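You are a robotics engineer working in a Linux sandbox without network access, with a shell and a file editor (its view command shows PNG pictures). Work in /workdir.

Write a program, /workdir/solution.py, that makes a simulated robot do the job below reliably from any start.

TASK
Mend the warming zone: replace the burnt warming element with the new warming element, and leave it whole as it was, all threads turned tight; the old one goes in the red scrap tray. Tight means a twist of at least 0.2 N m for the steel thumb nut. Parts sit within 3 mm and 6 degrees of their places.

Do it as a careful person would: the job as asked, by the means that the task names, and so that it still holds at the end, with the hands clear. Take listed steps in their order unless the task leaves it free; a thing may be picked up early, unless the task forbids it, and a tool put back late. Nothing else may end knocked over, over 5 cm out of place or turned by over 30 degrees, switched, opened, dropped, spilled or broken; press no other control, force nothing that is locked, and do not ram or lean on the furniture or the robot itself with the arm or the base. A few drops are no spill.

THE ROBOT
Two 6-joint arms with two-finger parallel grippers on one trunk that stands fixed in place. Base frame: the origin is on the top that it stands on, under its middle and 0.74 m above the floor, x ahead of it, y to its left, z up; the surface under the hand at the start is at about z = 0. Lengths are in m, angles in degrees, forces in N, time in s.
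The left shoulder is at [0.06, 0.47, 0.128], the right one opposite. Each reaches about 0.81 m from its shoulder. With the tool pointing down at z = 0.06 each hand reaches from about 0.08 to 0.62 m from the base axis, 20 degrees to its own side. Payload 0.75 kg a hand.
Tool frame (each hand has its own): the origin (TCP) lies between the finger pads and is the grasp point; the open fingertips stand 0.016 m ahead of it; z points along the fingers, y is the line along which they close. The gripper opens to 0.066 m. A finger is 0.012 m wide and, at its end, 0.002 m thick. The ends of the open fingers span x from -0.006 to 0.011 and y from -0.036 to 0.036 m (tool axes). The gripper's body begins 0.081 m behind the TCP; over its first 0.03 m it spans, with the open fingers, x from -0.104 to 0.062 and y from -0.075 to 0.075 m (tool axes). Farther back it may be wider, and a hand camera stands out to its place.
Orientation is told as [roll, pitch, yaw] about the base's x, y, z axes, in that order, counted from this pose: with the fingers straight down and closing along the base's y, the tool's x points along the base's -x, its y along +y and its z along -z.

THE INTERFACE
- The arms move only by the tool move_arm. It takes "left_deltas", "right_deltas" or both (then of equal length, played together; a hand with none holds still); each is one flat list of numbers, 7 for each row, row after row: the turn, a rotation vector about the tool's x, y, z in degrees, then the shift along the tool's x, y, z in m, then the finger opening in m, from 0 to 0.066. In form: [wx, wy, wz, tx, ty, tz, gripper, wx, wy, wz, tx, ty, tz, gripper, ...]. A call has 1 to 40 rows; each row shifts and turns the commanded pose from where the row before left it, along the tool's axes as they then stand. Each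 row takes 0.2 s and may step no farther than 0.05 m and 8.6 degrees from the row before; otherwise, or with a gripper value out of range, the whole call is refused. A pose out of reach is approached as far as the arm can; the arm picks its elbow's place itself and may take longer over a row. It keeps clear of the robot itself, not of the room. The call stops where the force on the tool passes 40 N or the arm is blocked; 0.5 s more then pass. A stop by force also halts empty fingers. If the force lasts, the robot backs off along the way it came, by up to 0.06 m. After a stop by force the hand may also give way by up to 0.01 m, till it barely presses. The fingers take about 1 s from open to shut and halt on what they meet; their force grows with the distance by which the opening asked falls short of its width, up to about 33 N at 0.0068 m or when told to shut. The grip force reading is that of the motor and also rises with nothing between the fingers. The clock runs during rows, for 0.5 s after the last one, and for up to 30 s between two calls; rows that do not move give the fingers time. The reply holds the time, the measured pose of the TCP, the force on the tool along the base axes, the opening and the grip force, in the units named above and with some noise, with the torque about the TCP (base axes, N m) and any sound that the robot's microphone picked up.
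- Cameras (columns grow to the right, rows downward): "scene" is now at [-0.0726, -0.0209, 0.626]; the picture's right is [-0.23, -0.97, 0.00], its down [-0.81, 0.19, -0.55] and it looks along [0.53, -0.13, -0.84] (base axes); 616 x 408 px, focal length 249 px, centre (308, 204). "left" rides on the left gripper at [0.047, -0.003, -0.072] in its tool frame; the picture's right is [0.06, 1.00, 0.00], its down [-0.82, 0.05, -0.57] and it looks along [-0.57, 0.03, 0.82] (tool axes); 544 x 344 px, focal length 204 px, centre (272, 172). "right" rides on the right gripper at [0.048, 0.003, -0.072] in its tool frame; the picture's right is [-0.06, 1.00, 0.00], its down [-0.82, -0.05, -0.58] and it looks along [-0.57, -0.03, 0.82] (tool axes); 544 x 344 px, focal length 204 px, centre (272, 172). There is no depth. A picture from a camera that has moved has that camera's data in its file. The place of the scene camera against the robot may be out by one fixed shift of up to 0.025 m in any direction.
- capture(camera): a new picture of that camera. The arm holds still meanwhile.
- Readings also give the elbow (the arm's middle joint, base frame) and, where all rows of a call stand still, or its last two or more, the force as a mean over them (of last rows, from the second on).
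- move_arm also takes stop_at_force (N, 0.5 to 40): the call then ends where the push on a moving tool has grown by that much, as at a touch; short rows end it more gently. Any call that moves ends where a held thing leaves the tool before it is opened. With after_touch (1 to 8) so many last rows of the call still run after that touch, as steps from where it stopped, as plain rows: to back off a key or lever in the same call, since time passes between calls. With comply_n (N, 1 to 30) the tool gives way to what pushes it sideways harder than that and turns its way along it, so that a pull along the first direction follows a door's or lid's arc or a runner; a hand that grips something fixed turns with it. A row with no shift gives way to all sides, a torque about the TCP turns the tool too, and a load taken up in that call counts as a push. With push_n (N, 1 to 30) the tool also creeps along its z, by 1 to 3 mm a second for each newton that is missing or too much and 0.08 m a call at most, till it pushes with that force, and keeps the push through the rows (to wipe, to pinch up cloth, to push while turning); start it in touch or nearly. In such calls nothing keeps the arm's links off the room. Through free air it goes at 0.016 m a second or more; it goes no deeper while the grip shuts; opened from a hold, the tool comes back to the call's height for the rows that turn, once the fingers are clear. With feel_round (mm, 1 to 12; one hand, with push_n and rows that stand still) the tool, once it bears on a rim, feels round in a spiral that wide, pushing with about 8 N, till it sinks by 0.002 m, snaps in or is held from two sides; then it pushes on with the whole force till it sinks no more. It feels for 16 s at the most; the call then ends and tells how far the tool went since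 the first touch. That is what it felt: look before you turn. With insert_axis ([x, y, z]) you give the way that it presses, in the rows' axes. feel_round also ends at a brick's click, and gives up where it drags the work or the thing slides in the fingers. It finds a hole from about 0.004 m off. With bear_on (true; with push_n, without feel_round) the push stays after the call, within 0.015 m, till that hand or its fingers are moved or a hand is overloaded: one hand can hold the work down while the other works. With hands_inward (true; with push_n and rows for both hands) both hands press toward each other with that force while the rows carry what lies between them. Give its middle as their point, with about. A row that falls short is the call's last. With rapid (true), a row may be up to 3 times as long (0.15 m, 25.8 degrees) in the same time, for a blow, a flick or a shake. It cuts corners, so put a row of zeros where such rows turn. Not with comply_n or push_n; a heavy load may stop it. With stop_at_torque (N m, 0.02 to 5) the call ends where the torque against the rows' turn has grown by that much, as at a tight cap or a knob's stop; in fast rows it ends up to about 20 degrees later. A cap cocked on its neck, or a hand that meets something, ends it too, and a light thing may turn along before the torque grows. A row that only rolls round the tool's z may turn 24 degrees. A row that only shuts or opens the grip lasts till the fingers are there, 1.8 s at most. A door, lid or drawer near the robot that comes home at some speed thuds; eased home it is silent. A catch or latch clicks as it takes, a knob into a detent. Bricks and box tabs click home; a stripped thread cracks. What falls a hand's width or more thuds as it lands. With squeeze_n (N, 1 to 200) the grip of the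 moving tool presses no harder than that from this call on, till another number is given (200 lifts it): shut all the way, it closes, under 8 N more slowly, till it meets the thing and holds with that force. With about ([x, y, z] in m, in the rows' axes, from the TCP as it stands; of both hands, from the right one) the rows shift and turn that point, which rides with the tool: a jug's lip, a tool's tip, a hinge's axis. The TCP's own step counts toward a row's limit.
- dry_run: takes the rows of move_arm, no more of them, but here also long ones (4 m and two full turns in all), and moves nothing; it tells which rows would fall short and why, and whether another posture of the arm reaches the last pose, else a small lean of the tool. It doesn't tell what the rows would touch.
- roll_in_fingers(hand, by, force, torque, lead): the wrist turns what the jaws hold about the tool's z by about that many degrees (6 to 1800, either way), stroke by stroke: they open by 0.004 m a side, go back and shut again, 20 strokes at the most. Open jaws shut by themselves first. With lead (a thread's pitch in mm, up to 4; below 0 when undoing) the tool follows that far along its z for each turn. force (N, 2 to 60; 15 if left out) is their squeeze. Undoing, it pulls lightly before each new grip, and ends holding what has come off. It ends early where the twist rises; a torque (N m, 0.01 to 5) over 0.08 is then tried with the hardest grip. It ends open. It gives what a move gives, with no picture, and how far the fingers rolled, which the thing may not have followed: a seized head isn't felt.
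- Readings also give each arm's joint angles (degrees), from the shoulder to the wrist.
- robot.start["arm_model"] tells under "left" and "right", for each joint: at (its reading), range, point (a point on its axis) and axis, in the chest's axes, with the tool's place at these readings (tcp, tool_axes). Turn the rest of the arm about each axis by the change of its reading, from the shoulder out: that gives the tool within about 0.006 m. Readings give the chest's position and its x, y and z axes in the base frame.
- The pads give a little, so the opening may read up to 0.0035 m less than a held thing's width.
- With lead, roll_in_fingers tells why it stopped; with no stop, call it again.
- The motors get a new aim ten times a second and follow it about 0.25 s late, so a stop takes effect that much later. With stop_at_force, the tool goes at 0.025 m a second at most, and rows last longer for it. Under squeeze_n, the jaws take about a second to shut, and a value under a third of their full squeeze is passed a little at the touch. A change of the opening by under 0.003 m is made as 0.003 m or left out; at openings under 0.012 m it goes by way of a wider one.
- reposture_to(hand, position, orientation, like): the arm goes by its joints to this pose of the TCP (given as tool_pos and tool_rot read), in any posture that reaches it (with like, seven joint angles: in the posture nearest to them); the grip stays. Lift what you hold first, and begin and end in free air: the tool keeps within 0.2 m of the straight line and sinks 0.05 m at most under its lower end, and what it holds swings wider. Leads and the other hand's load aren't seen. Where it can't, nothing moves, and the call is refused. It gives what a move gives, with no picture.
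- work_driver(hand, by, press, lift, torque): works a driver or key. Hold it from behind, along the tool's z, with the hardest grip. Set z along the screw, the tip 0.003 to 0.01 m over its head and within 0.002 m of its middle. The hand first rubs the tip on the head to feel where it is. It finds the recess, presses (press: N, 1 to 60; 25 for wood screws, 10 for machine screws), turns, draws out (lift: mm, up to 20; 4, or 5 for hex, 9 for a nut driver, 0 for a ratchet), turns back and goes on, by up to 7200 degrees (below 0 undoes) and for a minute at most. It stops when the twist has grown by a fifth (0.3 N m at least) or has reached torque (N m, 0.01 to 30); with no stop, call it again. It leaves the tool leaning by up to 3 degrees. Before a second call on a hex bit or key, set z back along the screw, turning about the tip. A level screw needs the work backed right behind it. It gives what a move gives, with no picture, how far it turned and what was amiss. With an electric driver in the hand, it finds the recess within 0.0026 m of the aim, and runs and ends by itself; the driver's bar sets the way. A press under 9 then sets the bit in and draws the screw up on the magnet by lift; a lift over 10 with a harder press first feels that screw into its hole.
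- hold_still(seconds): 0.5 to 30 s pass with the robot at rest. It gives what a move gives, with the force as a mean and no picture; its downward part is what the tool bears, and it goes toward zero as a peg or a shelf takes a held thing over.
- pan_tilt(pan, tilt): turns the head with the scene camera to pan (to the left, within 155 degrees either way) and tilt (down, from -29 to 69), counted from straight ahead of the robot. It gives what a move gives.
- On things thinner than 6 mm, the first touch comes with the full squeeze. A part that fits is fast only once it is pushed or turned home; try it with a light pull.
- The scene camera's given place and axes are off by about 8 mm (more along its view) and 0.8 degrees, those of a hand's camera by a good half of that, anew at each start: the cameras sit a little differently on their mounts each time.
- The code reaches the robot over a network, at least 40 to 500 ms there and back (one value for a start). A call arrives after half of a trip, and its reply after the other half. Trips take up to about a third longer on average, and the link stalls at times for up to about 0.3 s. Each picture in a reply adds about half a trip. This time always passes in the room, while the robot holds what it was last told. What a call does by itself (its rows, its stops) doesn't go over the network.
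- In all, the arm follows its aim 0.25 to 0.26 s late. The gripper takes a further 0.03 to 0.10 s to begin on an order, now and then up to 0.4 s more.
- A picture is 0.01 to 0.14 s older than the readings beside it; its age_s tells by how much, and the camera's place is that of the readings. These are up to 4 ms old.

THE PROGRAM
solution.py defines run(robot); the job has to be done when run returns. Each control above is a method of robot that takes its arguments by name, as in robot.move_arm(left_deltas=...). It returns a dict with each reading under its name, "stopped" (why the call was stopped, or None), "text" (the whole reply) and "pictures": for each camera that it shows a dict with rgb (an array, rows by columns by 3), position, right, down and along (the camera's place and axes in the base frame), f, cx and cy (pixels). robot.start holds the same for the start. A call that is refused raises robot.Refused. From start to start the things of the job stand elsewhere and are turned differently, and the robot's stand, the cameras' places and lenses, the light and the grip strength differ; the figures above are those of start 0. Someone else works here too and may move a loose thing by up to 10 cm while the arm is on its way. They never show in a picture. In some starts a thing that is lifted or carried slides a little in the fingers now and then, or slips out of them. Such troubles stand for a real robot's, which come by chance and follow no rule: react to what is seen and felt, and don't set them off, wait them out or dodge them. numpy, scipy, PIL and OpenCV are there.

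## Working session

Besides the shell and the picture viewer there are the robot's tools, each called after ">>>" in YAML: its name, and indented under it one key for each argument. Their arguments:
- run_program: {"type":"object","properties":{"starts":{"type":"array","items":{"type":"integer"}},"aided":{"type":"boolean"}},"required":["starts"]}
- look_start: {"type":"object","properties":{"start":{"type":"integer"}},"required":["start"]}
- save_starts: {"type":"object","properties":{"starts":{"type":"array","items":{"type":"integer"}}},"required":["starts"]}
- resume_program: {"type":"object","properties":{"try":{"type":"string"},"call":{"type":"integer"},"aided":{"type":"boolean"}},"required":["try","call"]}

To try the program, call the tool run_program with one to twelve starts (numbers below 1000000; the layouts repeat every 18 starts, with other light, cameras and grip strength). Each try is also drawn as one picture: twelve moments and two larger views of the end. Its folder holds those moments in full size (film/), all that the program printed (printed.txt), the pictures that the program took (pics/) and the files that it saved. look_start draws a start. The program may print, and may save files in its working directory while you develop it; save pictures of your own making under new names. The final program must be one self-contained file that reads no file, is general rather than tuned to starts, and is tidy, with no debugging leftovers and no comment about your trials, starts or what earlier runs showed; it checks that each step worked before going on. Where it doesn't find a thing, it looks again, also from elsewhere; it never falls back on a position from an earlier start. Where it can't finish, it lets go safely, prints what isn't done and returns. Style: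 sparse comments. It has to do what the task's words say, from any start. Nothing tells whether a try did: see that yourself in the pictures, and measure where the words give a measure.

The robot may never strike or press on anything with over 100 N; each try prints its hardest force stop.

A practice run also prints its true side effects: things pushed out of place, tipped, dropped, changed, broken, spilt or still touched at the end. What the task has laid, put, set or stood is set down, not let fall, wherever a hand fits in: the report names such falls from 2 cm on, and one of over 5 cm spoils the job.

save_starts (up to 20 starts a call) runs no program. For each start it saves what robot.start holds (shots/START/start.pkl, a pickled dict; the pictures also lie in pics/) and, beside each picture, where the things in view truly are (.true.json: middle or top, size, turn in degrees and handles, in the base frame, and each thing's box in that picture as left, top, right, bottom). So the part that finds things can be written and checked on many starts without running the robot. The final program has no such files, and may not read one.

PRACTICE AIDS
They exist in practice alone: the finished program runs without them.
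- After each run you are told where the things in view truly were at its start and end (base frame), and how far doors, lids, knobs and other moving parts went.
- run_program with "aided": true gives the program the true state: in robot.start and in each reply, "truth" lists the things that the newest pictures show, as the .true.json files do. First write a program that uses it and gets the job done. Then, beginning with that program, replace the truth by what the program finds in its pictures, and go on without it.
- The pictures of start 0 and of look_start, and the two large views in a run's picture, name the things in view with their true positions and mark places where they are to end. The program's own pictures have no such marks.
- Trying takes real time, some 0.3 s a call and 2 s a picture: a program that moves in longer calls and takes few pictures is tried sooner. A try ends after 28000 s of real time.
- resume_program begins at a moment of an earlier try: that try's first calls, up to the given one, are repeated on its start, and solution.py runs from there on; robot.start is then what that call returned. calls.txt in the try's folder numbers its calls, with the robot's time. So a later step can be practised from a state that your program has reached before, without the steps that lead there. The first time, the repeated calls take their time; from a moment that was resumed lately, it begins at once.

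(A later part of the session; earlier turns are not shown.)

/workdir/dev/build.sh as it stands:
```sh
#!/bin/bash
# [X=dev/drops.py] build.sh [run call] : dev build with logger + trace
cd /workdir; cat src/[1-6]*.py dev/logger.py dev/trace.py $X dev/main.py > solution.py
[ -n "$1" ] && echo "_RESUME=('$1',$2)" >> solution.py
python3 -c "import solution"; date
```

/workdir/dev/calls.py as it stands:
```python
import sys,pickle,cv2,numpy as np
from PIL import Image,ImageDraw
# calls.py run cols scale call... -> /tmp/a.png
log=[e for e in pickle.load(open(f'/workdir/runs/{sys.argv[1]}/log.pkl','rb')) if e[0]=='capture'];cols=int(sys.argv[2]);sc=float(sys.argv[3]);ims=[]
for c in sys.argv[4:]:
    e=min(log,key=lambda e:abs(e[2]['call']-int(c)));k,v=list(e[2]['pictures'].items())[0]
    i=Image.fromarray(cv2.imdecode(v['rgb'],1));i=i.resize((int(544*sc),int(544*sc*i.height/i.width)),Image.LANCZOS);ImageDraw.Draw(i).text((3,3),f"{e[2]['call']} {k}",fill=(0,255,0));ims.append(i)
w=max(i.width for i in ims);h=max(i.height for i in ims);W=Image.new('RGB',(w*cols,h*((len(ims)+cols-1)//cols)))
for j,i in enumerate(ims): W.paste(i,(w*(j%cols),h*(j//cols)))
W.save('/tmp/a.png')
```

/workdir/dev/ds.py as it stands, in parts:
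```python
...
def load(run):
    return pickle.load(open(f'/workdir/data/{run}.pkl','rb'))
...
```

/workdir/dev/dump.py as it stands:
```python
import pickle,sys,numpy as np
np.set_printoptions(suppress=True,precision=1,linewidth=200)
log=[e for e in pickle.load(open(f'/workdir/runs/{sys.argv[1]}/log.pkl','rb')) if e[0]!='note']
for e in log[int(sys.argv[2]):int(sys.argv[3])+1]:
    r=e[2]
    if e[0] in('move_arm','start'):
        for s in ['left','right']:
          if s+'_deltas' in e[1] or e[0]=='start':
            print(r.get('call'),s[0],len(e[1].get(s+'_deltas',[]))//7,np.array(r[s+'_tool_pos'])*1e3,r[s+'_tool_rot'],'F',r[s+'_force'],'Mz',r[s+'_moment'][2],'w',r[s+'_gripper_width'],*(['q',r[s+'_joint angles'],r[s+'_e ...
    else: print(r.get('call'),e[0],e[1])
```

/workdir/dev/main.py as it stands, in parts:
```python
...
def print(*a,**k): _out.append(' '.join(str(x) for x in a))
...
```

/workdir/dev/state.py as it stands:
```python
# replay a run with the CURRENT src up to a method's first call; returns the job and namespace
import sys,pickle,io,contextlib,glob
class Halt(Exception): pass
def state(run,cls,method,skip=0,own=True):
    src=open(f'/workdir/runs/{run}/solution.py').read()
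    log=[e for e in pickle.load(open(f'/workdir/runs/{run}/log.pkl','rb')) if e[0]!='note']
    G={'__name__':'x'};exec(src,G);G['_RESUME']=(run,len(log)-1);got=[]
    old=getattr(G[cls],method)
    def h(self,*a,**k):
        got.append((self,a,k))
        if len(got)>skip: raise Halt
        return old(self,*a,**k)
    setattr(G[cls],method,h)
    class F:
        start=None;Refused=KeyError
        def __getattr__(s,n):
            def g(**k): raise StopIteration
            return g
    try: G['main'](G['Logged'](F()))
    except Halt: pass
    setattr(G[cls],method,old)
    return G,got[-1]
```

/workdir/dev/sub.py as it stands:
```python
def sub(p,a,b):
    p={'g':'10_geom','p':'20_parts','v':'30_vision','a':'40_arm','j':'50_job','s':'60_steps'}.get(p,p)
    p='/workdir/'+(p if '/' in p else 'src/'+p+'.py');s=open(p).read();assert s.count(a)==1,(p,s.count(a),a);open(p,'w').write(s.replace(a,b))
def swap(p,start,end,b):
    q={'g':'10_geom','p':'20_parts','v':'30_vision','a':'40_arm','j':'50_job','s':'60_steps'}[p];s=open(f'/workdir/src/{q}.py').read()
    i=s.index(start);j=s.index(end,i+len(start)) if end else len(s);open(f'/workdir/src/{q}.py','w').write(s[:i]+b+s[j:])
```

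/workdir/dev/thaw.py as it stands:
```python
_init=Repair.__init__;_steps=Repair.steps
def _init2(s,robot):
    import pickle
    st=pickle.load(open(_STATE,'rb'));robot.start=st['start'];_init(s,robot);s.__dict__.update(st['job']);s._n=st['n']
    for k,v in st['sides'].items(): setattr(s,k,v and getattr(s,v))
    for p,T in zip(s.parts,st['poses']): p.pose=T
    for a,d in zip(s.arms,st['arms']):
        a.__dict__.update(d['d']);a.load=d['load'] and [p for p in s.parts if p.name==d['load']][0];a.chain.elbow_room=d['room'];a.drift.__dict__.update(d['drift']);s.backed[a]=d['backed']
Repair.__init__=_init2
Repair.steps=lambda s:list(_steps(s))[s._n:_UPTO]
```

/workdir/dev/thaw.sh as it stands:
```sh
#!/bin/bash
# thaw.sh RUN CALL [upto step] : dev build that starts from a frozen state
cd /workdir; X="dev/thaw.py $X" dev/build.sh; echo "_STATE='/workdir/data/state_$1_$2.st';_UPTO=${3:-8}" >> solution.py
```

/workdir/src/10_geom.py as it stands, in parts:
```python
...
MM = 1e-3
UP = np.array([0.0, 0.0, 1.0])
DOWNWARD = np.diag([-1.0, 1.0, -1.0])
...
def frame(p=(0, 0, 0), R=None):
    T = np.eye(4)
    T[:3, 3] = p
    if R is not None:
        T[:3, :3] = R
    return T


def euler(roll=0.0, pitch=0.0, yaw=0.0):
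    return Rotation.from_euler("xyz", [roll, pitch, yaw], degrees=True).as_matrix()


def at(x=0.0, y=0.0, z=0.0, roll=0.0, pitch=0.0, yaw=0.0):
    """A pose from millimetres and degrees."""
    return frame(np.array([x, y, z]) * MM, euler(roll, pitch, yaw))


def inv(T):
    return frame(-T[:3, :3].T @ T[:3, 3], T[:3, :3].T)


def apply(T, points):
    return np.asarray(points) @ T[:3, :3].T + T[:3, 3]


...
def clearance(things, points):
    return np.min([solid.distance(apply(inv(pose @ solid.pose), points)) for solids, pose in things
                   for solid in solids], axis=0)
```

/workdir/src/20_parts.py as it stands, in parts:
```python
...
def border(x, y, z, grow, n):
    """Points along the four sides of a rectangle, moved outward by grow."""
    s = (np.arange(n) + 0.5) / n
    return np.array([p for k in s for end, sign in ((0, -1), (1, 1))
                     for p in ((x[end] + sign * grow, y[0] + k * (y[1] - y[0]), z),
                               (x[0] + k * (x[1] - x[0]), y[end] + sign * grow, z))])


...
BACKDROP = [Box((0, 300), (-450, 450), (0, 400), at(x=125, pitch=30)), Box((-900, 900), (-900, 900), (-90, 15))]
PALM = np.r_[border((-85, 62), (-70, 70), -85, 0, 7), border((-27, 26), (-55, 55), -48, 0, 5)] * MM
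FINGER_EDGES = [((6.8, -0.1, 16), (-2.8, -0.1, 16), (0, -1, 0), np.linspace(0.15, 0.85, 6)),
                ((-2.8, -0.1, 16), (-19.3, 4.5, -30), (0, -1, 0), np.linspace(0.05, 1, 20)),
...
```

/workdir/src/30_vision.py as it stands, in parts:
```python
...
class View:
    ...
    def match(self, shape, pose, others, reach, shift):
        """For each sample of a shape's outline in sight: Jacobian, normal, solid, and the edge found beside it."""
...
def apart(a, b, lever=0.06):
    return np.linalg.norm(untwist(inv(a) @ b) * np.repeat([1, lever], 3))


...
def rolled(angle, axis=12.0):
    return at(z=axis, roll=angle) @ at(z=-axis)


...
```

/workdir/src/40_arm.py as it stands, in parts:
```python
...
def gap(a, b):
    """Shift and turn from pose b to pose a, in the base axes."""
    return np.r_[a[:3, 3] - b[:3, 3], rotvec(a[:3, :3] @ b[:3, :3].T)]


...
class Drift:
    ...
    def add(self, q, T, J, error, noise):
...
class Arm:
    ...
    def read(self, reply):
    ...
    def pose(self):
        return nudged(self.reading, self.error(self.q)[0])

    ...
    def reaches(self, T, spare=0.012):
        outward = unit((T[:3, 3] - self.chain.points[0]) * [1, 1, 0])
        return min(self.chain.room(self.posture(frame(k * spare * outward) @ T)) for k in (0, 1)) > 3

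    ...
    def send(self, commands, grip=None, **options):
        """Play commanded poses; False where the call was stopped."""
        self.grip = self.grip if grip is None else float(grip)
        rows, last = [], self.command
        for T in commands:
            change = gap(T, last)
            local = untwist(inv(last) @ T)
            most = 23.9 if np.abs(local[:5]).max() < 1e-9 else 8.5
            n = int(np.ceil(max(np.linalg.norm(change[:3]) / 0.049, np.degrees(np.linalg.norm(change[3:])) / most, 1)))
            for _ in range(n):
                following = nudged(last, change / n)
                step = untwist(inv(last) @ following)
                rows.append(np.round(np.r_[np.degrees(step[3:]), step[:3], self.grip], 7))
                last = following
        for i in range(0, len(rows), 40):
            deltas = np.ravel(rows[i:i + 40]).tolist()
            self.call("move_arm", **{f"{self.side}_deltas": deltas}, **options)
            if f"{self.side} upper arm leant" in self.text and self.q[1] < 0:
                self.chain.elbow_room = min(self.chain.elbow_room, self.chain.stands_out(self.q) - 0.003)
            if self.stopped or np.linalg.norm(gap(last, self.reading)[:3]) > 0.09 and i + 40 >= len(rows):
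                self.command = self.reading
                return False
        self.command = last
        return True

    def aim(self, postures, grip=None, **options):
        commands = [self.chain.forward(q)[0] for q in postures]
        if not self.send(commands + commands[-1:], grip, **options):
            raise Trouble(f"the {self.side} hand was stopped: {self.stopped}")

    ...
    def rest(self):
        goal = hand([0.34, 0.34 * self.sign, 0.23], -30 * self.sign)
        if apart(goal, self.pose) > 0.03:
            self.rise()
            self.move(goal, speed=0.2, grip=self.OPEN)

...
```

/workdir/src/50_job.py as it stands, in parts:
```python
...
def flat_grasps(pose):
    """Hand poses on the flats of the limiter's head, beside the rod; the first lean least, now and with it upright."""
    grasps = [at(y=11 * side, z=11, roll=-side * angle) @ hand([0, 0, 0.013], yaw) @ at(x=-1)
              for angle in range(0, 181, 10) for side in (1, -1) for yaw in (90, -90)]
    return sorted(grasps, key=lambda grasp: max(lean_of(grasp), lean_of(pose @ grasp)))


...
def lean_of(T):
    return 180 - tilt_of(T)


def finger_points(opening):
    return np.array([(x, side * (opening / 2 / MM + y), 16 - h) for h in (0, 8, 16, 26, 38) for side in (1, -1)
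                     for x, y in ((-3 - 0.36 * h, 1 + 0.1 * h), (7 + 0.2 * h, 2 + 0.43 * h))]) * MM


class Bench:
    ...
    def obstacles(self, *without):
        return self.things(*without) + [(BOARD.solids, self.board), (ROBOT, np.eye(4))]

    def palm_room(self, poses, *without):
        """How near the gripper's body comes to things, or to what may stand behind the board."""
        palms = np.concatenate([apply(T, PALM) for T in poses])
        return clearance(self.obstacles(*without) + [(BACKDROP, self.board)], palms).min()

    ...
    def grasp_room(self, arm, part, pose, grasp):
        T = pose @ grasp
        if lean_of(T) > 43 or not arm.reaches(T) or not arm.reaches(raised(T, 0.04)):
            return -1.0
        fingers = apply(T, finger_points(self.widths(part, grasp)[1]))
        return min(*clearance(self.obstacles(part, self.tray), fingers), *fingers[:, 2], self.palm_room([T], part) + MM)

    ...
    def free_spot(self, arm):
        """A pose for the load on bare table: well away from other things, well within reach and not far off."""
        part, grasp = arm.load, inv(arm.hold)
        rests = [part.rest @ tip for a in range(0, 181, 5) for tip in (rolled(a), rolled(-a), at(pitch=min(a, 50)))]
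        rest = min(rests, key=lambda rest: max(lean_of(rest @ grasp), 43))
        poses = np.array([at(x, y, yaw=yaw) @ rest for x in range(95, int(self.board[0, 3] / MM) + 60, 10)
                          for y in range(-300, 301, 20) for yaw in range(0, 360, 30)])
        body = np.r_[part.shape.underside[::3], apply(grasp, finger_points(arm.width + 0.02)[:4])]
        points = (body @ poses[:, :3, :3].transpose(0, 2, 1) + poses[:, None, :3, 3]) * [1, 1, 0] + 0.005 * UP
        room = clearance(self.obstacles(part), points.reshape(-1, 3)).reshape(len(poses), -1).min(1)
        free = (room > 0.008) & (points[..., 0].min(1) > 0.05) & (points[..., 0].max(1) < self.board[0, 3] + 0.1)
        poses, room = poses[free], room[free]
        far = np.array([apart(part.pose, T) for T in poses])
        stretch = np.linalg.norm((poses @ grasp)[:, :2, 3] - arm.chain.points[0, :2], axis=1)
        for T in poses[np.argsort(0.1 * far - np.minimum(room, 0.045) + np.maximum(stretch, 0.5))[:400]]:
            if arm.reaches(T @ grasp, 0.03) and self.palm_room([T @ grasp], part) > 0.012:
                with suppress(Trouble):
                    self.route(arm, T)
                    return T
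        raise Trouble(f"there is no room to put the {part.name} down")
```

```bash
cd /tmp && export OMP_NUM_THREADS=1 OPENBLAS_NUM_THREADS=1 && cat > /tmp/fs.py <<'EOF'
import sys;sys.path.insert(0,'/workdir/dev')
from state import state
G,(s,a,k)=state('024_start17','Bench','free_spot')
globals().update({k:v for k,v in G.items() if k not in('s','a','k','__name__')});del print
arm=a[0];self=s
part, grasp = arm.load, inv(arm.hold)
print('grasp',grasp[:3,3]*1e3,lean_of(grasp),'pose',part.pose)
rests = [part.rest @ tip for a in range(0, 181, 5) for tip in (rolled(a), rolled(-a), at(pitch=min(a, 50)))]
i=min(range(len(rests)), key=lambda i: max(lean_of(rests[i] @ grasp), 43));rest=rests[i];print(i//3*5,i%3,lean_of(rest@grasp))
poses = np.array([at(x, y, yaw=yaw) @ rest for x in range(95, int(self.board[0, 3] / MM) + 60, 10) for y in range(-300, 301, 20) for yaw in range(0, 360, 30)])
body = np.r_[part.shape.underside[::3], apply(grasp, finger_points(arm.width + 0.02)[:4])]
points = (body @ poses[:, :3, :3].transpose(0, 2, 1) + poses[:, None, :3, 3]) * [1, 1, 0] + 0.005 * UP
room = clearance(self.obstacles(part), points.reshape(-1, 3)).reshape(len(poses), -1).min(1)
free = (room > 0.008) & (points[..., 0].min(1) > 0.05) & (points[..., 0].max(1) < self.board[0, 3] + 0.1)
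poses, room = poses[free], room[free];print(len(poses))
far = np.array([apart(part.pose, T) for T in poses])
stretch = np.linalg.norm((poses @ grasp)[:, :2, 3] - arm.chain.points[0, :2], axis=1)
from collections import Counter
C=Counter();pr=[]
for T in poses[np.argsort(0.1 * far - np.minimum(room, 0.045) + np.maximum(stretch, 0.5))[:400]]:
    r=arm.reaches(T @ grasp, 0.03);p=self.palm_room([T @ grasp], part);pr.append(p)
    C[(r,p>.012)]+=1
print(C,max(pr))
for g in flat_grasps(part.pose): 
    if lean_of(part.pose@g)<43: print('%.0f %.0f %.4f'%(lean_of(g),lean_of(part.pose@g),s.grasp_room(arm,part,part.pose,g)),end=' | ')
EOF
timeout 500 python3 /tmp/fs.py
```

```text
grasp [-32.72   2.55   6.07] 150.7917139767243 pose [[ 0.97 -0.23 -0.07  0.37]
 [-0.23 -0.97  0.02  0.07]
 [-0.07 -0.   -1.    0.05]
 [ 0.    0.    0.    1.  ]]
110 0 41.44553989768659
3913
Counter({(np.True_, np.False_): 389, (np.False_, np.False_): 11}) 0.0027467710043135377
140 40 -1.0000 | 140 40 -1.0000 | 140 40 0.0000 | 140 40 0.0000 | 150 30 -1.0000 | 150 30 -1.0000 | 150 30 0.0000 | 150 30 0.0000 | 160 21 -1.0000 | 160 21 -1.0000 | 160 20 0.0000 | 160 20 0.0000 | 170 11 0.0000 | 170 11 0.0006 | 170 11 0.0000 | 170 11 0.0000 | 180 4 0.0000 | 180 4 0.0000 | 180 4 0.0000 | 180 4 0.0000 | 
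```

```bash
cd /workdir && python3 - <<'EOF'
exec(open('dev/sub.py').read())
sub('j','''        rest = min(rests, key=lambda rest: max(lean_of(rest @ grasp), 43))
''','''        rest = min(rests, key=lambda T: max(lean_of(T @ grasp) - 43, 30 - apply(T @ grasp, PALM)[:, 2].min() / MM, 0))
''')
EOF
grep -n "rest = min" src/50_job.py; dev/thaw.sh 018_start17 372 8
```

```text
417:        rest = min(rests, key=lambda T: max(lean_of(T @ grasp) - 43, 30 - apply(T @ grasp, PALM)[:, 2].min() / MM, 0))
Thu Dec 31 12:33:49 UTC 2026
```

>>> resume_program:
  try: "018_start17"
  call: 372
  aided: true

```text
start 17: the program ran to its end; ended at 847 s after 224 calls; force stops 1, the hardest at 46 N; side effects: none; picture: runs/025_start17/film.png
truly, at the start (base frame, m): new warming element middle [0.23, 0.306, 0.015], turned -171.0 degrees; hold-down clamp middle [0.333, 0.147, 0.049], turned -90.0 degrees; hold-down clamp middle [0.333, -0.016, 0.049], turned 90.0 degrees; heat limiter middle [0.349, 0.065, 0.041], turned -90.0 degrees; steel thumb nut middle [0.333, 0.16, 0.062], turned -90.0 degrees; steel thumb nut middle [0.333, -0.03, 0.062], turned -90.0 degrees; burnt warming element middle [0.325, 0.065, 0.029], turned -90.0 degrees; red scrap tray top [0.353, -0.267, 0.004], turned -88.0 degrees; red scrap tray middle [0.353, -0.267, 0.015], turned -88.0 degrees; warming zone leaflet middle [0.581, 0.101, 0.133], turned -92.0 degrees
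truly, at the end (base frame, m): new warming element middle [0.324, 0.066, 0.029], turned -90.0 degrees; hold-down clamp middle [0.346, 0.159, 0.053], turned -2.0 degrees; hold-down clamp middle [0.347, -0.031, 0.053], turned 0.0 degrees; heat limiter middle [0.349, 0.065, 0.041], turned -90.0 degrees; steel thumb nut middle [0.333, 0.16, 0.067], turned 123.0 degrees; steel thumb nut middle [0.333, -0.03, 0.067], turned 125.0 degrees; burnt warming element middle [0.358, -0.265, 0.019], turned -133.0 degrees; red scrap tray top [0.353, -0.267, 0.004], turned -88.0 degrees; red scrap tray middle [0.353, -0.267, 0.015], turned -88.0 degrees; white burner switch middle [0.288, -0.51, 0.026], turned -97.0 degrees; white burner switch middle [0.383, -0.509, 0.026], turned -84.0 degrees; red pilot light middle [0.463, -0.563, 0.018], turned 90.0 degrees; brown burner switch middle [0.288, -0.595, 0.026], turned -86.0 degrees; brown burner switch middle [0.383, -0.595, 0.026], turned -93.0 degrees; lamp holder middle [0.463, -0.585, 0.01], turned -90.0 degrees; orange pilot light middle [0.463, -0.607, 0.018], turned 90.0 degrees
Trouble: the left hand was stopped: stopped in row 6 (left hand): the force on the tool passed its limit at 46
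The warming zone is mended.
```

```bash
cd /workdir; cut -c1-200 runs/025_start17/trace.txt | grep -v "track\|press" | head -70
```

```text
0 STEP plug_limiter [] t 532.2
   4 seek 2 limiter 0.82+0.62 w0.64 err [-0.1 -0.2 -0.1] yaw 180 tilt 175/175
   4 grasp left lean 150/31 0.003 room 0.005
   20 hold [ 0. -0.  0.  0.  0.  0.] err [ 1.7  2.7 -0.6] yaw -180 tilt 175/175
   20 route n 18 z 0.086 to [0.18 0.07 0.03] -30
   20 route n 18 z 0.086 to [0.18 0.07 0.03] -30
   24 hold [ 0. -0.  0.  0.  0.  0.] err [ 1.3  2.3 -1.1] yaw -180 tilt 175/175
   27 hold [ 0. -0.  0.  0.  0.  0.] err [ 1.4 -0.3 -2.8] yaw -165 tilt 120/120
   30 hold [ 0. -0.  0.  0.  0.  0.] err [ 1.2 -0.6 -2.3] yaw -165 tilt 120/120
   33 hold [ 0. -0.  0.  0.  0.  0.] err [ 1.5 -0.8 -1.7] yaw -166 tilt 120/120
   38 feel -22.0 -> -9.5 [0.4 1.  8.1]
   46 seek 2 limiter 0.80+0.84 w0.58 err [-0.3 -1.3 -3. ] yaw -179 tilt 178/180
   46 grasp left lean 140/39 0.0207 room 0.005
   63 hold [ 0. -0. -0.  0.  0.  0.] err [-0.9 -1.6 -0.5] yaw 180 tilt 179/180
   63 route n 23 z 0.058 to [0.16 0.08 0.02] -60
   63 route n 23 z 0.058 to [0.16 0.08 0.02] -60
   65 hold [ 1.   0.  -0.4  0.2 -1.  -0.1] err [-0.7 -0.9 -0.5] yaw 179 tilt 180/180
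   68 hold [ 0.9 -0.2  0.3 -0.4 -1.5 -0.4] err [ 0.9 -0.  -2.1] yaw 160 tilt 111/110
   71 hold [ 1.  -0.2  0.4 -0.5 -1.7 -0.4] err [ 1.  -0.5 -1.4] yaw 161 tilt 111/110
   77 hold [ 1.  -0.2  0.3 -0.5 -1.6 -0.4] err [ 0.9 -0.4 -1.7] yaw 170 tilt 115/114
   80 feel -22.0 -> -2.5 [ 0.4  4.2 -0.3]
   83 left STOP stopped in row 6 (left hand): the force on the tool passed its limit at 46 N (the readings are from after the stop); the commanded pose is now the measured one
Trouble: the left hand was stopped: stopped in row 6 (left hand): the force on the tool passed its limit at 46 N (the readings are from after the stop); the commanded pose is now the measured one.
   90 seek 2 limiter 0.82+0.85 w0.63 err [ 0.8 -0.4 -1. ] yaw -180 tilt 179/180
   90 grasp left lean 140/41 0.0207 room 0.005
   104 hold [ 0. -0. -0.  0.  0.  0.] err [ 3.3  1.7 -0.7] yaw 180 tilt 179/180
   104 route n 23 z 0.044 to [0.18 0.07 0.02] -30
   104 route n 23 z 0.044 to [0.18 0.07 0.02] -30
   106 hold [ 0.3  0.1  0.8  0.  -1.1  0.1] err [ 2.2  2.2 -0.4] yaw -180 tilt 179/180
   109 hold [ 0.7  0.1 -0.   0.  -1.1  0.2] err [ 0.7 -0.7 -1.9] yaw -140 tilt 100/100
   112 hold [ 0.8  0.  -0.1 -0.1 -1.1  0.1] err [ 0.4 -0.6 -1. ] yaw -141 tilt 101/100
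   116 hold [ 0.7  0.  -0.2 -0.2 -0.8  0.1] err [ 0.3 -1.3 -0.8] yaw -141 tilt 100/99
   121 feel -22.0 -> -7.3 [0.7 2.  7.4]
   129 seek 2 limiter 0.76+0.85 w0.56 err [ 0.8 -0.8 -1.9] yaw -90 tilt 90/90
   129 grasp left lean 50/40 0.0207 room 0.018
   142 hold [-0. -0. -0.  0.  0.  0.] err [1.  0.8 1. ] yaw 87 tilt 91/90
   142 route n 23 z 0.033 to [0.17 0.08 0.01] -30
   142 route n 23 z 0.033 to [0.17 0.08 0.01] -30
   144 hold [ 0.1 -0.1  0.1 -0.1 -0.  -0. ] err [2.  1.7 0.5] yaw 153 tilt 91/90
   147 hold [-0.5  0.1  0.3  0.5 -0.6 -0.5] err [ 0.9 -1.5 -1.4] yaw -2 tilt 14/16
   150 hold [-0.5  0.1  0.3  0.6 -0.7 -0.5] err [ 0.7 -1.4 -1.1] yaw -1 tilt 14/15
   154 hold [-0.5  0.1  0.2  0.6 -0.7 -0.5] err [ 0.1 -1.4 -0.9] yaw -2 tilt 13/15
   159 feel -22.0 -> -7.1 [1.1 1.8 8.1]
   167 seek 2 limiter 0.75+0.86 w0.59 err [ 1.2 -0.1 -0.2] yaw -1 tilt 8/8
   167 grasp left lean 0/8 0.0367 room 0.014
   182 hold [ 0. -0.  0.  0.  0.  0.] err [ 1.4 -0.7 -1.9] yaw -0 tilt 10/8
   182 offset limiter [257.4 -24.8   9.9  28.5]
   182 route n 13 z 0.066 to [0.42 0.06 0.03] 0
   184 hold [-0.1 -0.   0.1  0.1  0.3  0. ] err [ 1.3 -0.8 -1.8] yaw 0 tilt 10/8
   187 hold [-0.4 -0.2 -0.  -0.6  1.2  0.1] err [-0.  -0.5 -0.9] yaw -0 tilt 1/2
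   193 hold [-0.4 -0.3  0.7 -0.9  0.7  0.2] err [ 0.8  0.1 -2.1] yaw -0 tilt 1/1
   197 hold [-0.3 -0.3  0.7 -1.2  0.5  0.2] err [ 0.1  0.  -2.2] yaw -0 tilt 2/0
   201 hold [-0.4 -0.3  0.7 -1.1  0.6  0.2] err [ 1.  -0.1 -2.1] yaw -0 tilt 1/0
   201 offset limiter [ 1.5 12.1  1.5  0.1]
   205 feel -14.1 -> -3.9 [ 0.7 -0.5  9.5]
   206 hold [-0.4 -0.3  0.9 -1.2  0.4  0.2] err [ 1.1  0.  -2.3] yaw -0 tilt 2/0
   206 offset limiter [2.2 8.2 1.7 0.1]
   207 left STOP stopped in row 4 (left hand): it sank and bears again, or is held from two sides; the commanded pose is now the measured one
   208 hold [-0.4 -0.3  0.8 -1.1  0.3  0.3] err [ 0.8 -0.4 -2.8] yaw -0 tilt 2/1
   208 offset limiter [1.2 0.6 2.4 0.1]
   213 left heard: snap
   215 hold [-0.5 -0.4  0.7 -1.1  0.9  0.3] err [ 0.3 -0.2 -3. ] yaw 0 tilt 2/0
   215 offset limiter [ 0.6 -0.5  1.8  0.1]
   223 seek 2 limiter 0.81+0.65 w0.54 err [ 0.5 -1.1 -2.1] yaw 1 tilt 1/0
   223 offset limiter [ 0.6 -0.6  1.4  0.9]
The warming zone is mended.
```

```bash
cd /workdir && python3 dev/dump.py 025_start17 66 86 q | cut -c1-230; python3 dev/calls.py 025_start17 2 1 71 72 77 88
```

```text
66 capture {'camera': 'scene'}
67 l 19 [165.3  57.7  70.2] [9.1, 33.0, -144.3] F [1.6, 7.0, -0.4] Mz -0.06 w 0.0208 q [90.1, 25.4, 0.0, 91.9, -32.8, 77.6, -45.5] [0.0602, 0.2869, 0.373]  
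68 capture {'camera': 'left'}
69 capture {'camera': 'scene'}
70 l 13 [163.7  58.5  65. ] [8.2, 32.9, -144.5] F [-0.1, 4.9, -0.1] Mz 0.07 w 0.0208 q [90.0, 26.1, 0.0, 91.8, -32.2, 77.6, -45.5] [0.06, 0.285, 0.3709]  
71 capture {'camera': 'left'}
72 capture {'camera': 'scene'}
73 l 4 [163.8  53.9  51.6] [5.2, 28.7, -143.6] F [-0.2, 4.3, 1.0] Mz 0.04 w 0.0208 q [88.0, 27.9, 0.0, 89.7, -27.3, 76.6, -47.2] [0.0671, 0.2771, 0.3649]  
74 l 3 [164.5  53.6  52.1] [5.3, 28.9, -143.6] F [-0.2, 4.7, -0.4] Mz 0.06 w 0.0208 q [88.0, 27.9, 0.0, 89.7, -27.5, 76.6, -47.2] [0.0671, 0.2771, 0.3649]  
75 l 3 [164.5  53.4  52.1] [5.3, 28.9, -143.6] F [-1.4, 2.9, 0.4] Mz 0.1 w 0.0208 q [88.0, 27.9, 0.0, 89.7, -27.6, 76.6, -47.2] [0.0671, 0.2771, 0.3649]  
76 l 3 [164.4  53.2  52.1] [5.4, 28.9, -143.6] F [-0.1, 4.3, 0.4] Mz 0.08 w 0.0208 q [88.0, 27.9, 0.0, 89.7, -27.6, 76.6, -47.2] [0.0671, 0.2771, 0.3649]  
77 capture {'camera': 'left'}
78 l 3 [161.9  47.6  49.7] [6.3, 27.6, -144.0] F [-0.8, 4.1, 0.7] Mz 0.05 w 0.0208 q [88.2, 28.0, 0.0, 89.6, -27.3, 75.0, -47.2] [0.066, 0.277, 0.365]  
79 l 2 [161.8  47.4  49.7] [6.3, 27.6, -144.0] F [0.3, 3.7, 0.1] Mz 0.02 w 0.0208 q [88.2, 28.0, 0.0, 89.6, -27.3, 75.0, -47.2] [0.066, 0.2759, 0.3648]  
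80 l 2 [161.7  47.2  49.6] [6.3, 27.6, -144.0] F [0.4, 4.2, -0.3] Mz 0.03 w 0.0208 q [88.2, 28.1, 0.0, 89.6, -27.3, 75.0, -47.2] [0.066, 0.2759, 0.3648]  
81 l 8 [182.   63.8  33. ] [-25.0, -2.1, -115.3] F [1.7, 2.8, 23.2] Mz 0.04 w 0.0208 q [65.3, 32.7, 0.0, 84.0, 17.4, 82.2, -55.7] [0.149, 0.2772, 0.3479]  
82 l 2 [180.3  68.6  18.4] [-26.4, -0.4, -115.1] F [1.8, -1.1, 11.5] Mz -0.03 w 0.032 q [65.3, 34.5, 0.0, 84.2, 17.1, 82.2, -55.4] [0.1513, 0.271, 0.3409]  
83 l 10 [178.7  61.9  34.4] [-43.0, -14.0, -99.5] F [1.4, 1.5, 4.8] Mz -0.01 w 0.0328 q [56.8, 35.1, 0.0, 87.9, 38.6, 83.8, -62.0] [0.1811, 0.285, 0.339] stopped in row 6 (left hand): the force on the tool passed its limit a 
84 l 2 [177.8  62.3  33.9] [-42.7, -13.6, -99.8] F [3.8, -1.8, 3.6] Mz 0.14 w 0.0328 q [57.0, 35.0, 0.0, 87.9, 38.2, 83.9, -61.7] [0.1799, 0.285, 0.3399]  
85 l 4 [190.4  64.2  50. ] [-42.4, -12.8, -100.2] F [-1.5, 1.3, -2.9] Mz 0.12 w 0.0328 q [56.0, 34.5, 0.0, 85.1, 36.6, 87.3, -60.1] [0.1828, 0.2889, 0.3422]  
86 l 5 [187.6  62.  116.9] [-41.8, -12.2, -99.8] F [-0.5, 0.7, -2.6] Mz 0.12 w 0.0328 q [56.5, 28.7, 0.0, 80.8, 36.5, 94.6, -53.0] [0.1679, 0.3059, 0.363]  
```

View /tmp/a.png

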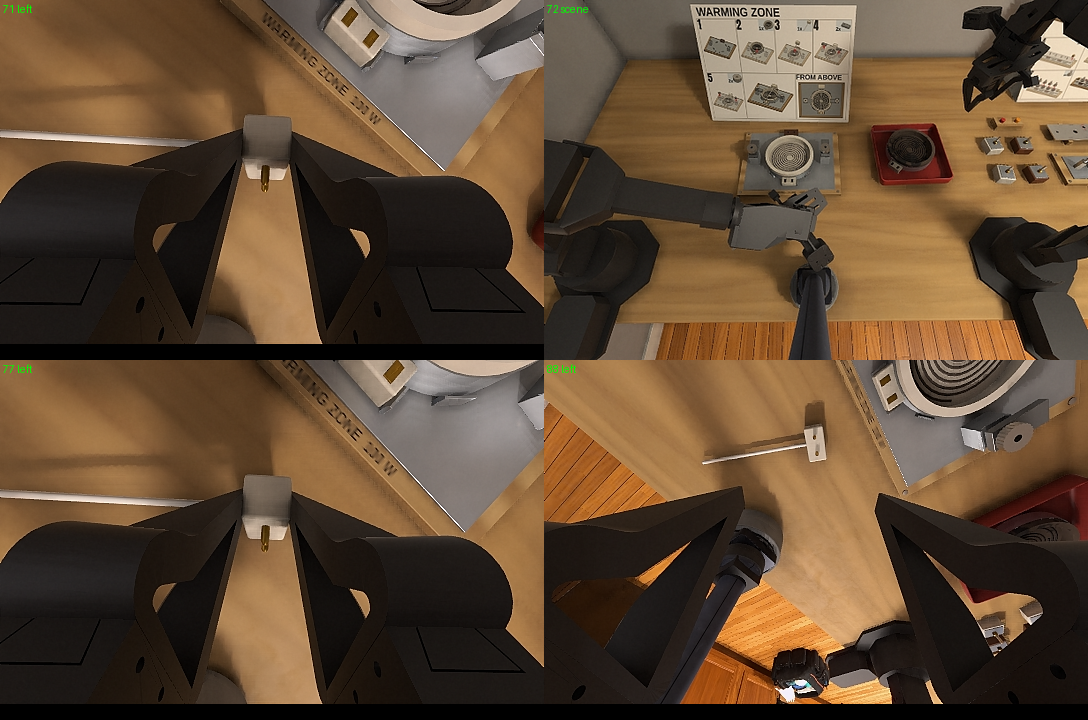

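```bash
cd /workdir && python3 - <<'EOF'
import pickle,glob,re
from collections import Counter
log=[e for e in pickle.load(open('runs/025_start17/log.pkl','rb')) if e[0]!='note']
for i in (67,70,73,74,78,79,81,82,83):
    print(i,[l for l in log[i][2]['text'].split('\n') if not re.match(r'(left|right)_|t:|chest|head',l)],log[i][2]['stopped'],[k for k in log[i][2] if not re.match('left|right',k)])
C=Counter();W={}
for f in sorted(glob.glob('runs/0[012]*/log.pkl')):
    try: L=pickle.load(open(f,'rb'))
    except Exception: continue
    for e in L:
        if e[0] in('move_arm','pan_tilt'):
            for l in e[2]['text'].split('\n'):
                if not re.match(r'(left|right)_|t:|chest|head',l):
                    k=re.sub(r'-?[\d.]+','#',l)[:330].replace('left','S').replace('right','S');C[k]+=1;W[k]=f[5:-8]
for k,v in C.most_common(40): print(v,W[k],k)
EOF
```

```text
67 ["left hand out of reach, approached as far as the arm can: row 14 (row 14: the arm would meet the robot's body; short by 0.005 m and 5.0 degrees)", "left joints allow a turn about the tool's z of: [0.0, -220.0]"] None ['stopped', 'text', 't', 'chest position', 'chest axes', 'head pan, tilt', 'truth', 'pictures', 'call']
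70 ["left hand out of reach, approached as far as the arm can: row 1 (row 1: the arm would meet the robot's body; short by 0.015 m and 3.0 degrees)", "left joints allow a turn about the tool's z of: [0.0, -220.0]"] None ['stopped', 'text', 't', 'chest position', 'chest axes', 'head pan, tilt', 'truth', 'pictures', 'call']
73 ["left hand out of reach, approached as far as the arm can: row 2 (row 2: the arm would meet the robot's body; short by 0.004 m and 2.0 degrees)", "left joints allow a turn about the tool's z of: [0.0, -220.0]"] None ['stopped', 'text', 't', 'chest position', 'chest axes', 'head pan, tilt', 'truth', 'pictures', 'call']
74 ["left hand out of reach, approached as far as the arm can: row 1 (row 1: the arm would meet the robot's body; short by 0.008 m and 7.0 degrees)", "left joints allow a turn about the tool's z of: [0.0, -220.0]"] None ['stopped', 'text', 't', 'chest position', 'chest axes', 'head pan, tilt', 'truth', 'pictures', 'call']
78 ["left hand out of reach, approached as far as the arm can: row 1 (row 1: the arm would meet the robot's body; short by 0.01 m and 3.0 degrees)", "left joints allow a turn about the tool's z of: [0.0, -220.0]"] None ['stopped', 'text', 't', 'chest position', 'chest axes', 'head pan, tilt', 'truth', 'pictures', 'call']
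79 ["left hand out of reach, approached as far as the arm can: row 1 (row 1: the arm would meet the robot's body; short by 0.003 m and 0.0 degrees)", "left joints allow a turn about the tool's z of: [0.0, -220.0]"] None ['stopped', 'text', 't', 'chest position', 'chest axes', 'head pan, tilt', 'truth', 'pictures', 'call']
81 ["left joints allow a turn about the tool's z of: [120.0, -230.0]"] None ['stopped', 'text', 't', 'chest position', 'chest axes', 'head pan, tilt', 'truth', 'pictures', 'call']
82 ["left joints allow a turn about the tool's z of: [120.0, -230.0]"] None ['stopped', 'text', 't', 'chest position', 'chest axes', 'head pan, tilt', 'truth', 'pictures', 'call']
83 ["left joints allow a turn about the tool's z of: [110.0, -230.0]", 'stops so far: 1, the hardest at 46 N', 'stopped in row 6 (left hand): the force on the tool passed its limit at 46 N (the readings are from after the stop); the commanded pose is now the measured one'] stopped in row 6 (left hand): the force on the tool passed its limit at 46 N (the readings are from after the stop); the commanded pose is now the measured one ['stopped', 'text', 't', 'chest position', 'chest axes', 'head pan, tilt', 'stops so far', 'stopped in row 6 (left hand)', 'truth', 'pictures', 'call']
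18278 025_start17 S joints allow a turn about the tool's z of: [#, #]
527 014_start6 hardest press of base, trunk or arm so far: # N
462 014_start6 stops so far: #
342 025_start17 stops so far: #, the hardest at # N
169 014_start6 the S upper arm leant on something, up to # N
30 019_start20 heard: pop
20 014_start6 stopped in row # (S hand): the arm was blocked (upper arm on something outside); the commanded pose is now the measured one
17 025_start17 heard: snap
8 025_start17 the S tool went since the first touch: [#, #, #]
8 025_start17 stopped in row # (S hand): it sank and bears again, or is held from two sides; the commanded pose is now the measured one
8 014_start6 stopped in row # (S hand): the arm was blocked; the commanded pose is now the measured one
8 025_start17 S hand out of reach, approached as far as the arm can: row # (row #: the arm would meet the robot's body; short by # m and # degrees)
6 003_start0 S hand out of reach, approached as far as the arm can: row # (row #: joint # at its end (# is at the shoulder); short by # m and # degrees)
5 025_start17 stopped in row # (S hand): the force on the tool passed its limit at # N (the readings are from after the stop); the commanded pose is now the measured one
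5 023_start2 stopped in row # (S hand): the held thing S the tool; the commanded pose is now the measured one
1 003_start0 S hand out of reach, approached as far as the arm can: row # (row #: the arm is stretched; short by # m and # degrees)
1 014_start6 stopped: the robot was blocked; the commanded pose is now the measured one
```

```bash
cd /workdir && export OMP_NUM_THREADS=1 && cat src/[1-6]*.py > /tmp/cur.py && python3 - <<'EOF'
import sys,pickle,glob;sys.path.insert(0,'/tmp')
from cur import *
def pts(T):
    return [np.hypot(*apply(T,np.array(P)*MM)[:,:2].T).min()*1e3 for P in (PALM/MM,[[0,0,-150]],[[0,0,-200]],[[-104,0,-110]],[[-104,0,-160]],[[60,0,-110]])]
best=[]
for f in sorted(glob.glob('runs/0[12]*/log.pkl')):
    if f[5:8]<'014': continue
    L=pickle.load(open(f,'rb'))
    for e in L:
        if e[0]=='move_arm':
            s='left' if 'left_deltas' in e[1] else 'right';r=e[2]
            T=frame(r[s+'_tool_pos'],euler(*r[s+'_tool_rot'])@DOWNWARD)
            if "robot's body" in r['text']: print(f[5:-8],r['call'],np.round(pts(T)),r[s+'_tool_pos'],r[s+'_tool_rot'])
            elif np.hypot(*T[:2,3])<.25: best.append((pts(T),f[5:-8],r['call'],r[s+'_tool_pos'],r[s+'_tool_rot']))
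for k in range(6):
    best.sort(key=lambda b:b[0][k]);seen=set();print('by',k)
    for b in best:
        if b[1] not in seen: seen.add(b[1]);print('  ',np.round(b[0]),*b[1:])
        if len(seen)>3: break
EOF
```

```text
025_start17 67 [ 54.  91.  63.  39.  25. 162.] [0.1653, 0.0577, 0.0702] [9.1, 33.0, -144.3]
025_start17 70 [ 53.  90.  63.  38.  25. 162.] [0.1637, 0.0585, 0.065] [8.2, 32.9, -144.5]
025_start17 73 [ 51. 100.  77.  48.  40. 170.] [0.1638, 0.0539, 0.0516] [5.2, 28.7, -143.6]
025_start17 74 [ 51. 101.  77.  49.  40. 170.] [0.1645, 0.0536, 0.0521] [5.3, 28.9, -143.6]
025_start17 75 [ 51. 101.  77.  49.  40. 170.] [0.1645, 0.0534, 0.0521] [5.3, 28.9, -143.6]
025_start17 76 [ 51. 100.  77.  49.  40. 169.] [0.1644, 0.0532, 0.0521] [5.4, 28.9, -143.6]
025_start17 78 [ 47.  98.  75.  47.  40. 168.] [0.1619, 0.0476, 0.0497] [6.3, 27.6, -144.0]
025_start17 79 [ 47.  98.  75.  47.  40. 167.] [0.1618, 0.0474, 0.0497] [6.3, 27.6, -144.0]
by 0
   [ 24.  92.  81. 184. 172.  79.] 018_start13 301 [0.1273, 0.0076, 0.0943] [-8.2, -11.4, 51.3]
   [ 32.  96.  99. 141. 116. 100.] 025_start17 91 [0.1394, 0.0483, 0.1313] [-4.2, -43.9, 65.4]
   [ 32.  90.  73. 183. 166.  81.] 019_start13 215 [0.1341, 0.0477, 0.0976] [-12.6, -16.9, 66.9]
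   [ 39. 124. 122. 204. 202. 102.] 018_start14 468 [0.1165, 0.0526, 0.1672] [1.0, -1.4, -29.7]
by 1
   [ 32.  90.  73. 183. 166.  81.] 019_start13 215 [0.1341, 0.0477, 0.0976] [-12.6, -16.9, 66.9]
   [ 24.  92.  81. 184. 172.  79.] 018_start13 301 [0.1273, 0.0076, 0.0943] [-8.2, -11.4, 51.3]
   [ 32.  96.  99. 141. 116. 100.] 025_start17 91 [0.1394, 0.0483, 0.1313] [-4.2, -43.9, 65.4]
   [ 47.  97.  87. 207. 196.  61.] 019_start20 428 [0.1517, -0.0258, 0.0769] [-31.7, -9.1, 32.7]
by 2
   [ 32.  90.  73. 183. 166.  81.] 019_start13 215 [0.1341, 0.0477, 0.0976] [-12.6, -16.9, 66.9]
   [ 47.  98.  75.  47.  40. 167.] 025_start17 80 [0.1617, 0.0472, 0.0496] [6.3, 27.6, -144.0]
   [ 24.  92.  81. 184. 172.  79.] 018_start13 301 [0.1273, 0.0076, 0.0943] [-8.2, -11.4, 51.3]
   [ 47.  97.  87. 207. 196.  61.] 019_start20 428 [0.1517, -0.0258, 0.0769] [-31.7, -9.1, 32.7]
by 3
   [ 47. 137. 138.  41.  42. 194.] 018_start12 749 [0.0788, -0.1061, 0.1635] [0.6, -1.9, 140.3]
   [ 47.  98.  75.  47.  40. 167.] 025_start17 80 [0.1617, 0.0472, 0.0496] [6.3, 27.6, -144.0]
   [ 66. 160. 163.  66.  68. 217.] 019_start15 585 [0.1293, 0.0824, 0.203] [-1.1, -2.5, -131.0]
   [ 74. 174. 173.  96.  95. 230.] 018_start14 466 [0.1629, 0.0707, 0.1984] [0.8, 1.0, -128.8]
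by 4
   [ 47.  98.  75.  47.  40. 167.] 025_start17 80 [0.1617, 0.0472, 0.0496] [6.3, 27.6, -144.0]
   [ 47. 137. 138.  41.  42. 194.] 018_start12 749 [0.0788, -0.1061, 0.1635] [0.6, -1.9, 140.3]
   [ 66. 160. 163.  66.  68. 217.] 019_start15 585 [0.1293, 0.0824, 0.203] [-1.1, -2.5, -131.0]
   [ 74. 174. 173.  96.  95. 230.] 018_start14 466 [0.1629, 0.0707, 0.1984] [0.8, 1.0, -128.8]
by 5
   [ 47.  97.  87. 207. 196.  61.] 019_start20 428 [0.1517, -0.0258, 0.0769] [-31.7, -9.1, 32.7]
   [ 24.  92.  81. 184. 172.  79.] 018_start13 301 [0.1273, 0.0076, 0.0943] [-8.2, -11.4, 51.3]
   [ 33.  91.  73. 185. 168.  80.] 019_start13 237 [0.1351, 0.049, 0.1245] [-12.4, -17.3, 65.9]
   [ 77. 142. 143. 244. 246.  83.] 018_start12 653 [0.132, 0.0415, 0.1728] [0.5, 1.4, 27.1]
```

```bash
cd /workdir && python3 - <<'EOF'
exec(open('dev/sub.py').read())
sub('a','''            if self.stopped or np.linalg.norm(gap(last, self.reading)[:3]) > 0.09 and i + 40 >= len(rows):
''','''            if self.stopped or "out of reach" in self.text:
''')
sub('a','''        """Play commanded poses; False where the call was stopped."""''','''        """Play commanded poses; False where the call was stopped or fell short."""''')
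sub('a','''was stopped: {self.stopped}")''','''was stopped: {self.stopped or 'out of reach'}")''')
sub('p','''PALM = np.r_[border((-85, 62), (-70, 70), -85, 0, 7), border((-27, 26), (-55, 55), -48, 0, 5)] * MM
''','''PALM = np.r_[border((-27, 26), (-55, 55), -48, 0, 5), border((-85, 62), (-70, 70), -85, 0, 7),
             border((-122, -60), (-20, 20), -165, 0, 2)] * MM
''')
EOF
dev/thaw.sh 018_start15 485 8
```

```text
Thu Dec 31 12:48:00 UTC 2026
```

>>> resume_program:
  try: "018_start15"
  call: 485
  aided: true

```text
start 15: the program ran to its end; ended at 1024 s after 124 calls; force stops 0; side effects: none; picture: runs/026_start15/film.png
truly, at the start (base frame, m): new warming element middle [0.353, 0.307, 0.015], turned -99.0 degrees; hold-down clamp middle [0.283, 0.096, 0.049], turned -90.0 degrees; hold-down clamp middle [0.283, -0.066, 0.049], turned 90.0 degrees; heat limiter middle [0.299, 0.015, 0.041], turned -90.0 degrees; steel thumb nut middle [0.283, 0.11, 0.062], turned -90.0 degrees; steel thumb nut middle [0.283, -0.08, 0.062], turned -90.0 degrees; burnt warming element middle [0.275, 0.015, 0.029], turned -90.0 degrees; red scrap tray top [0.219, -0.268, 0.004], turned -108.0 degrees; warming zone leaflet middle [0.532, -0.078, 0.133], turned -87.0 degrees; red scrap tray middle [0.219, -0.268, 0.015], turned -108.0 degrees
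truly, at the end (base frame, m): new warming element middle [0.275, 0.014, 0.029], turned -90.0 degrees; hold-down clamp middle [0.296, 0.11, 0.053], turned 0.0 degrees; hold-down clamp middle [0.297, -0.081, 0.053], turned 1.0 degrees; heat limiter middle [0.299, 0.015, 0.041], turned -90.0 degrees; steel thumb nut middle [0.283, 0.11, 0.067], turned 125.0 degrees; steel thumb nut middle [0.283, -0.08, 0.067], turned 126.0 degrees; burnt warming element middle [0.223, -0.272, 0.019], turned -63.0 degrees; red scrap tray top [0.219, -0.268, 0.004], turned -108.0 degrees; red scrap tray middle [0.219, -0.268, 0.015], turned -108.0 degrees; white burner switch middle [0.332, -0.56, 0.026], turned -84.0 degrees; white burner switch middle [0.237, -0.561, 0.026], turned -97.0 degrees; red pilot light middle [0.413, -0.613, 0.018], turned 90.0 degrees; warming zone leaflet middle [0.532, -0.078, 0.133], turned -87.0 degrees; brown burner switch middle [0.332, -0.645, 0.026], turned -93.0 degrees; lamp holder middle [0.413, -0.635, 0.01], turned -90.0 degrees; brown burner switch middle [0.237, -0.645, 0.026], turned -86.0 degrees
Trouble: the limiter isn't where it was.
The warming zone is mended.
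```

```bash
cd /workdir; cut -c1-200 runs/026_start15/trace.txt | grep -v "hold\|press\|route\|offset" | head -30; dev/thaw.sh 019_start17 480 8
```

```text
0 STEP plug_limiter [] t 784.7
   4 seek 2 limiter 0.76+0.69 w0.65 err [ 0.6 -0.1 -0.5] yaw -91 tilt 92/90
   4 grasp left lean 60/32 0.0207 room 0.005
   9 track limiter 0.73+0.03 w0.59 err [ 0.5 -0.1 -0.1] yaw -91 tilt 92/90
Trouble: the limiter isn't where it was.
   20 seek 2 limiter 0.76+0.55 w0.65 err [ 1.6 -0.4 -2.2] yaw -91 tilt 89/90
   20 grasp left lean 60/29 0.0207 room 0.004
   24 track limiter 0.72+0.23 w0.53 err [ 0.3  0.1 -0.8] yaw -90 tilt 89/90
   26 track limiter 0.72+0.10 w0.54 err [ 0.4  0.  -0.4] yaw -91 tilt 90/90
   30 track limiter 0.67+0.12 w0.50 err [ 0.6  0.9 -0.9] yaw -91 tilt 89/90
   54 feel -22.0 -> -11.4 [0.  1.8 7.4]
   62 seek 2 limiter 0.80+0.87 w0.65 err [ 0.1  0.2 -1.7] yaw 1 tilt 8/8
   62 grasp left lean 0/8 0.0367 room 0.013
   66 track limiter 0.91+0.69 w0.65 err [ 0.2  0.3 -1.8] yaw -0 tilt 9/8
   69 track limiter 0.90+0.51 w0.83 err [ 0.4 -0.1 -2.5] yaw -0 tilt 9/8
   74 track limiter 0.91+0.39 w0.91 err [ 0.2 -0.2 -1.9] yaw 0 tilt 9/8
   103 feel -15.9 -> -4.6 [ 1.2 -1.  16.4]
   105 left STOP stopped in row 4 (left hand): it sank and bears again, or is held from two sides; the commanded pose is now the measured one
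   113 left heard: snap
   123 seek 2 limiter 0.84+0.64 w0.61 err [ 0.   0.7 -0.2] yaw -1 tilt 1/0
The warming zone is mended.
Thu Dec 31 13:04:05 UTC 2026
```

>>> resume_program:
  try: "019_start17"
  call: 480
  aided: true

```text
start 17: the program ran to its end; ended at 1027 s after 141 calls; force stops 0; side effects: none; picture: runs/027_start17/film.png
truly, at the start (base frame, m): new warming element middle [0.23, 0.306, 0.015], turned -171.0 degrees; hold-down clamp middle [0.333, 0.147, 0.049], turned -90.0 degrees; hold-down clamp middle [0.333, -0.016, 0.049], turned 90.0 degrees; heat limiter middle [0.349, 0.065, 0.041], turned -90.0 degrees; steel thumb nut middle [0.333, 0.16, 0.062], turned -90.0 degrees; steel thumb nut middle [0.333, -0.03, 0.062], turned -90.0 degrees; burnt warming element middle [0.325, 0.065, 0.029], turned -90.0 degrees; red scrap tray top [0.353, -0.267, 0.004], turned -88.0 degrees; red scrap tray middle [0.353, -0.267, 0.015], turned -88.0 degrees; warming zone leaflet middle [0.581, 0.101, 0.133], turned -92.0 degrees
truly, at the end (base frame, m): new warming element middle [0.326, 0.065, 0.029], turned -90.0 degrees; hold-down clamp middle [0.346, 0.16, 0.053], turned -1.0 degrees; hold-down clamp middle [0.346, -0.031, 0.053], turned 1.0 degrees; heat limiter middle [0.349, 0.065, 0.041], turned -90.0 degrees; steel thumb nut middle [0.333, 0.16, 0.067], turned 121.0 degrees; steel thumb nut middle [0.333, -0.03, 0.067], turned 126.0 degrees; burnt warming element middle [0.35, -0.269, 0.019], turned -134.0 degrees; red scrap tray top [0.353, -0.267, 0.004], turned -88.0 degrees; red scrap tray middle [0.353, -0.267, 0.015], turned -88.0 degrees; white burner switch middle [0.288, -0.51, 0.026], turned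 -97.0 degrees; white burner switch middle [0.383, -0.509, 0.026], turned -84.0 degrees; red pilot light middle [0.463, -0.563, 0.018], turned 90.0 degrees; brown burner switch middle [0.288, -0.595, 0.026], turned -86.0 degrees; brown burner switch middle [0.383, -0.595, 0.026], turned -93.0 degrees; lamp holder middle [0.463, -0.585, 0.01], turned -90.0 degrees; orange pilot light middle [0.463, -0.607, 0.018], turned 90.0 degrees
The warming zone is mended.
```

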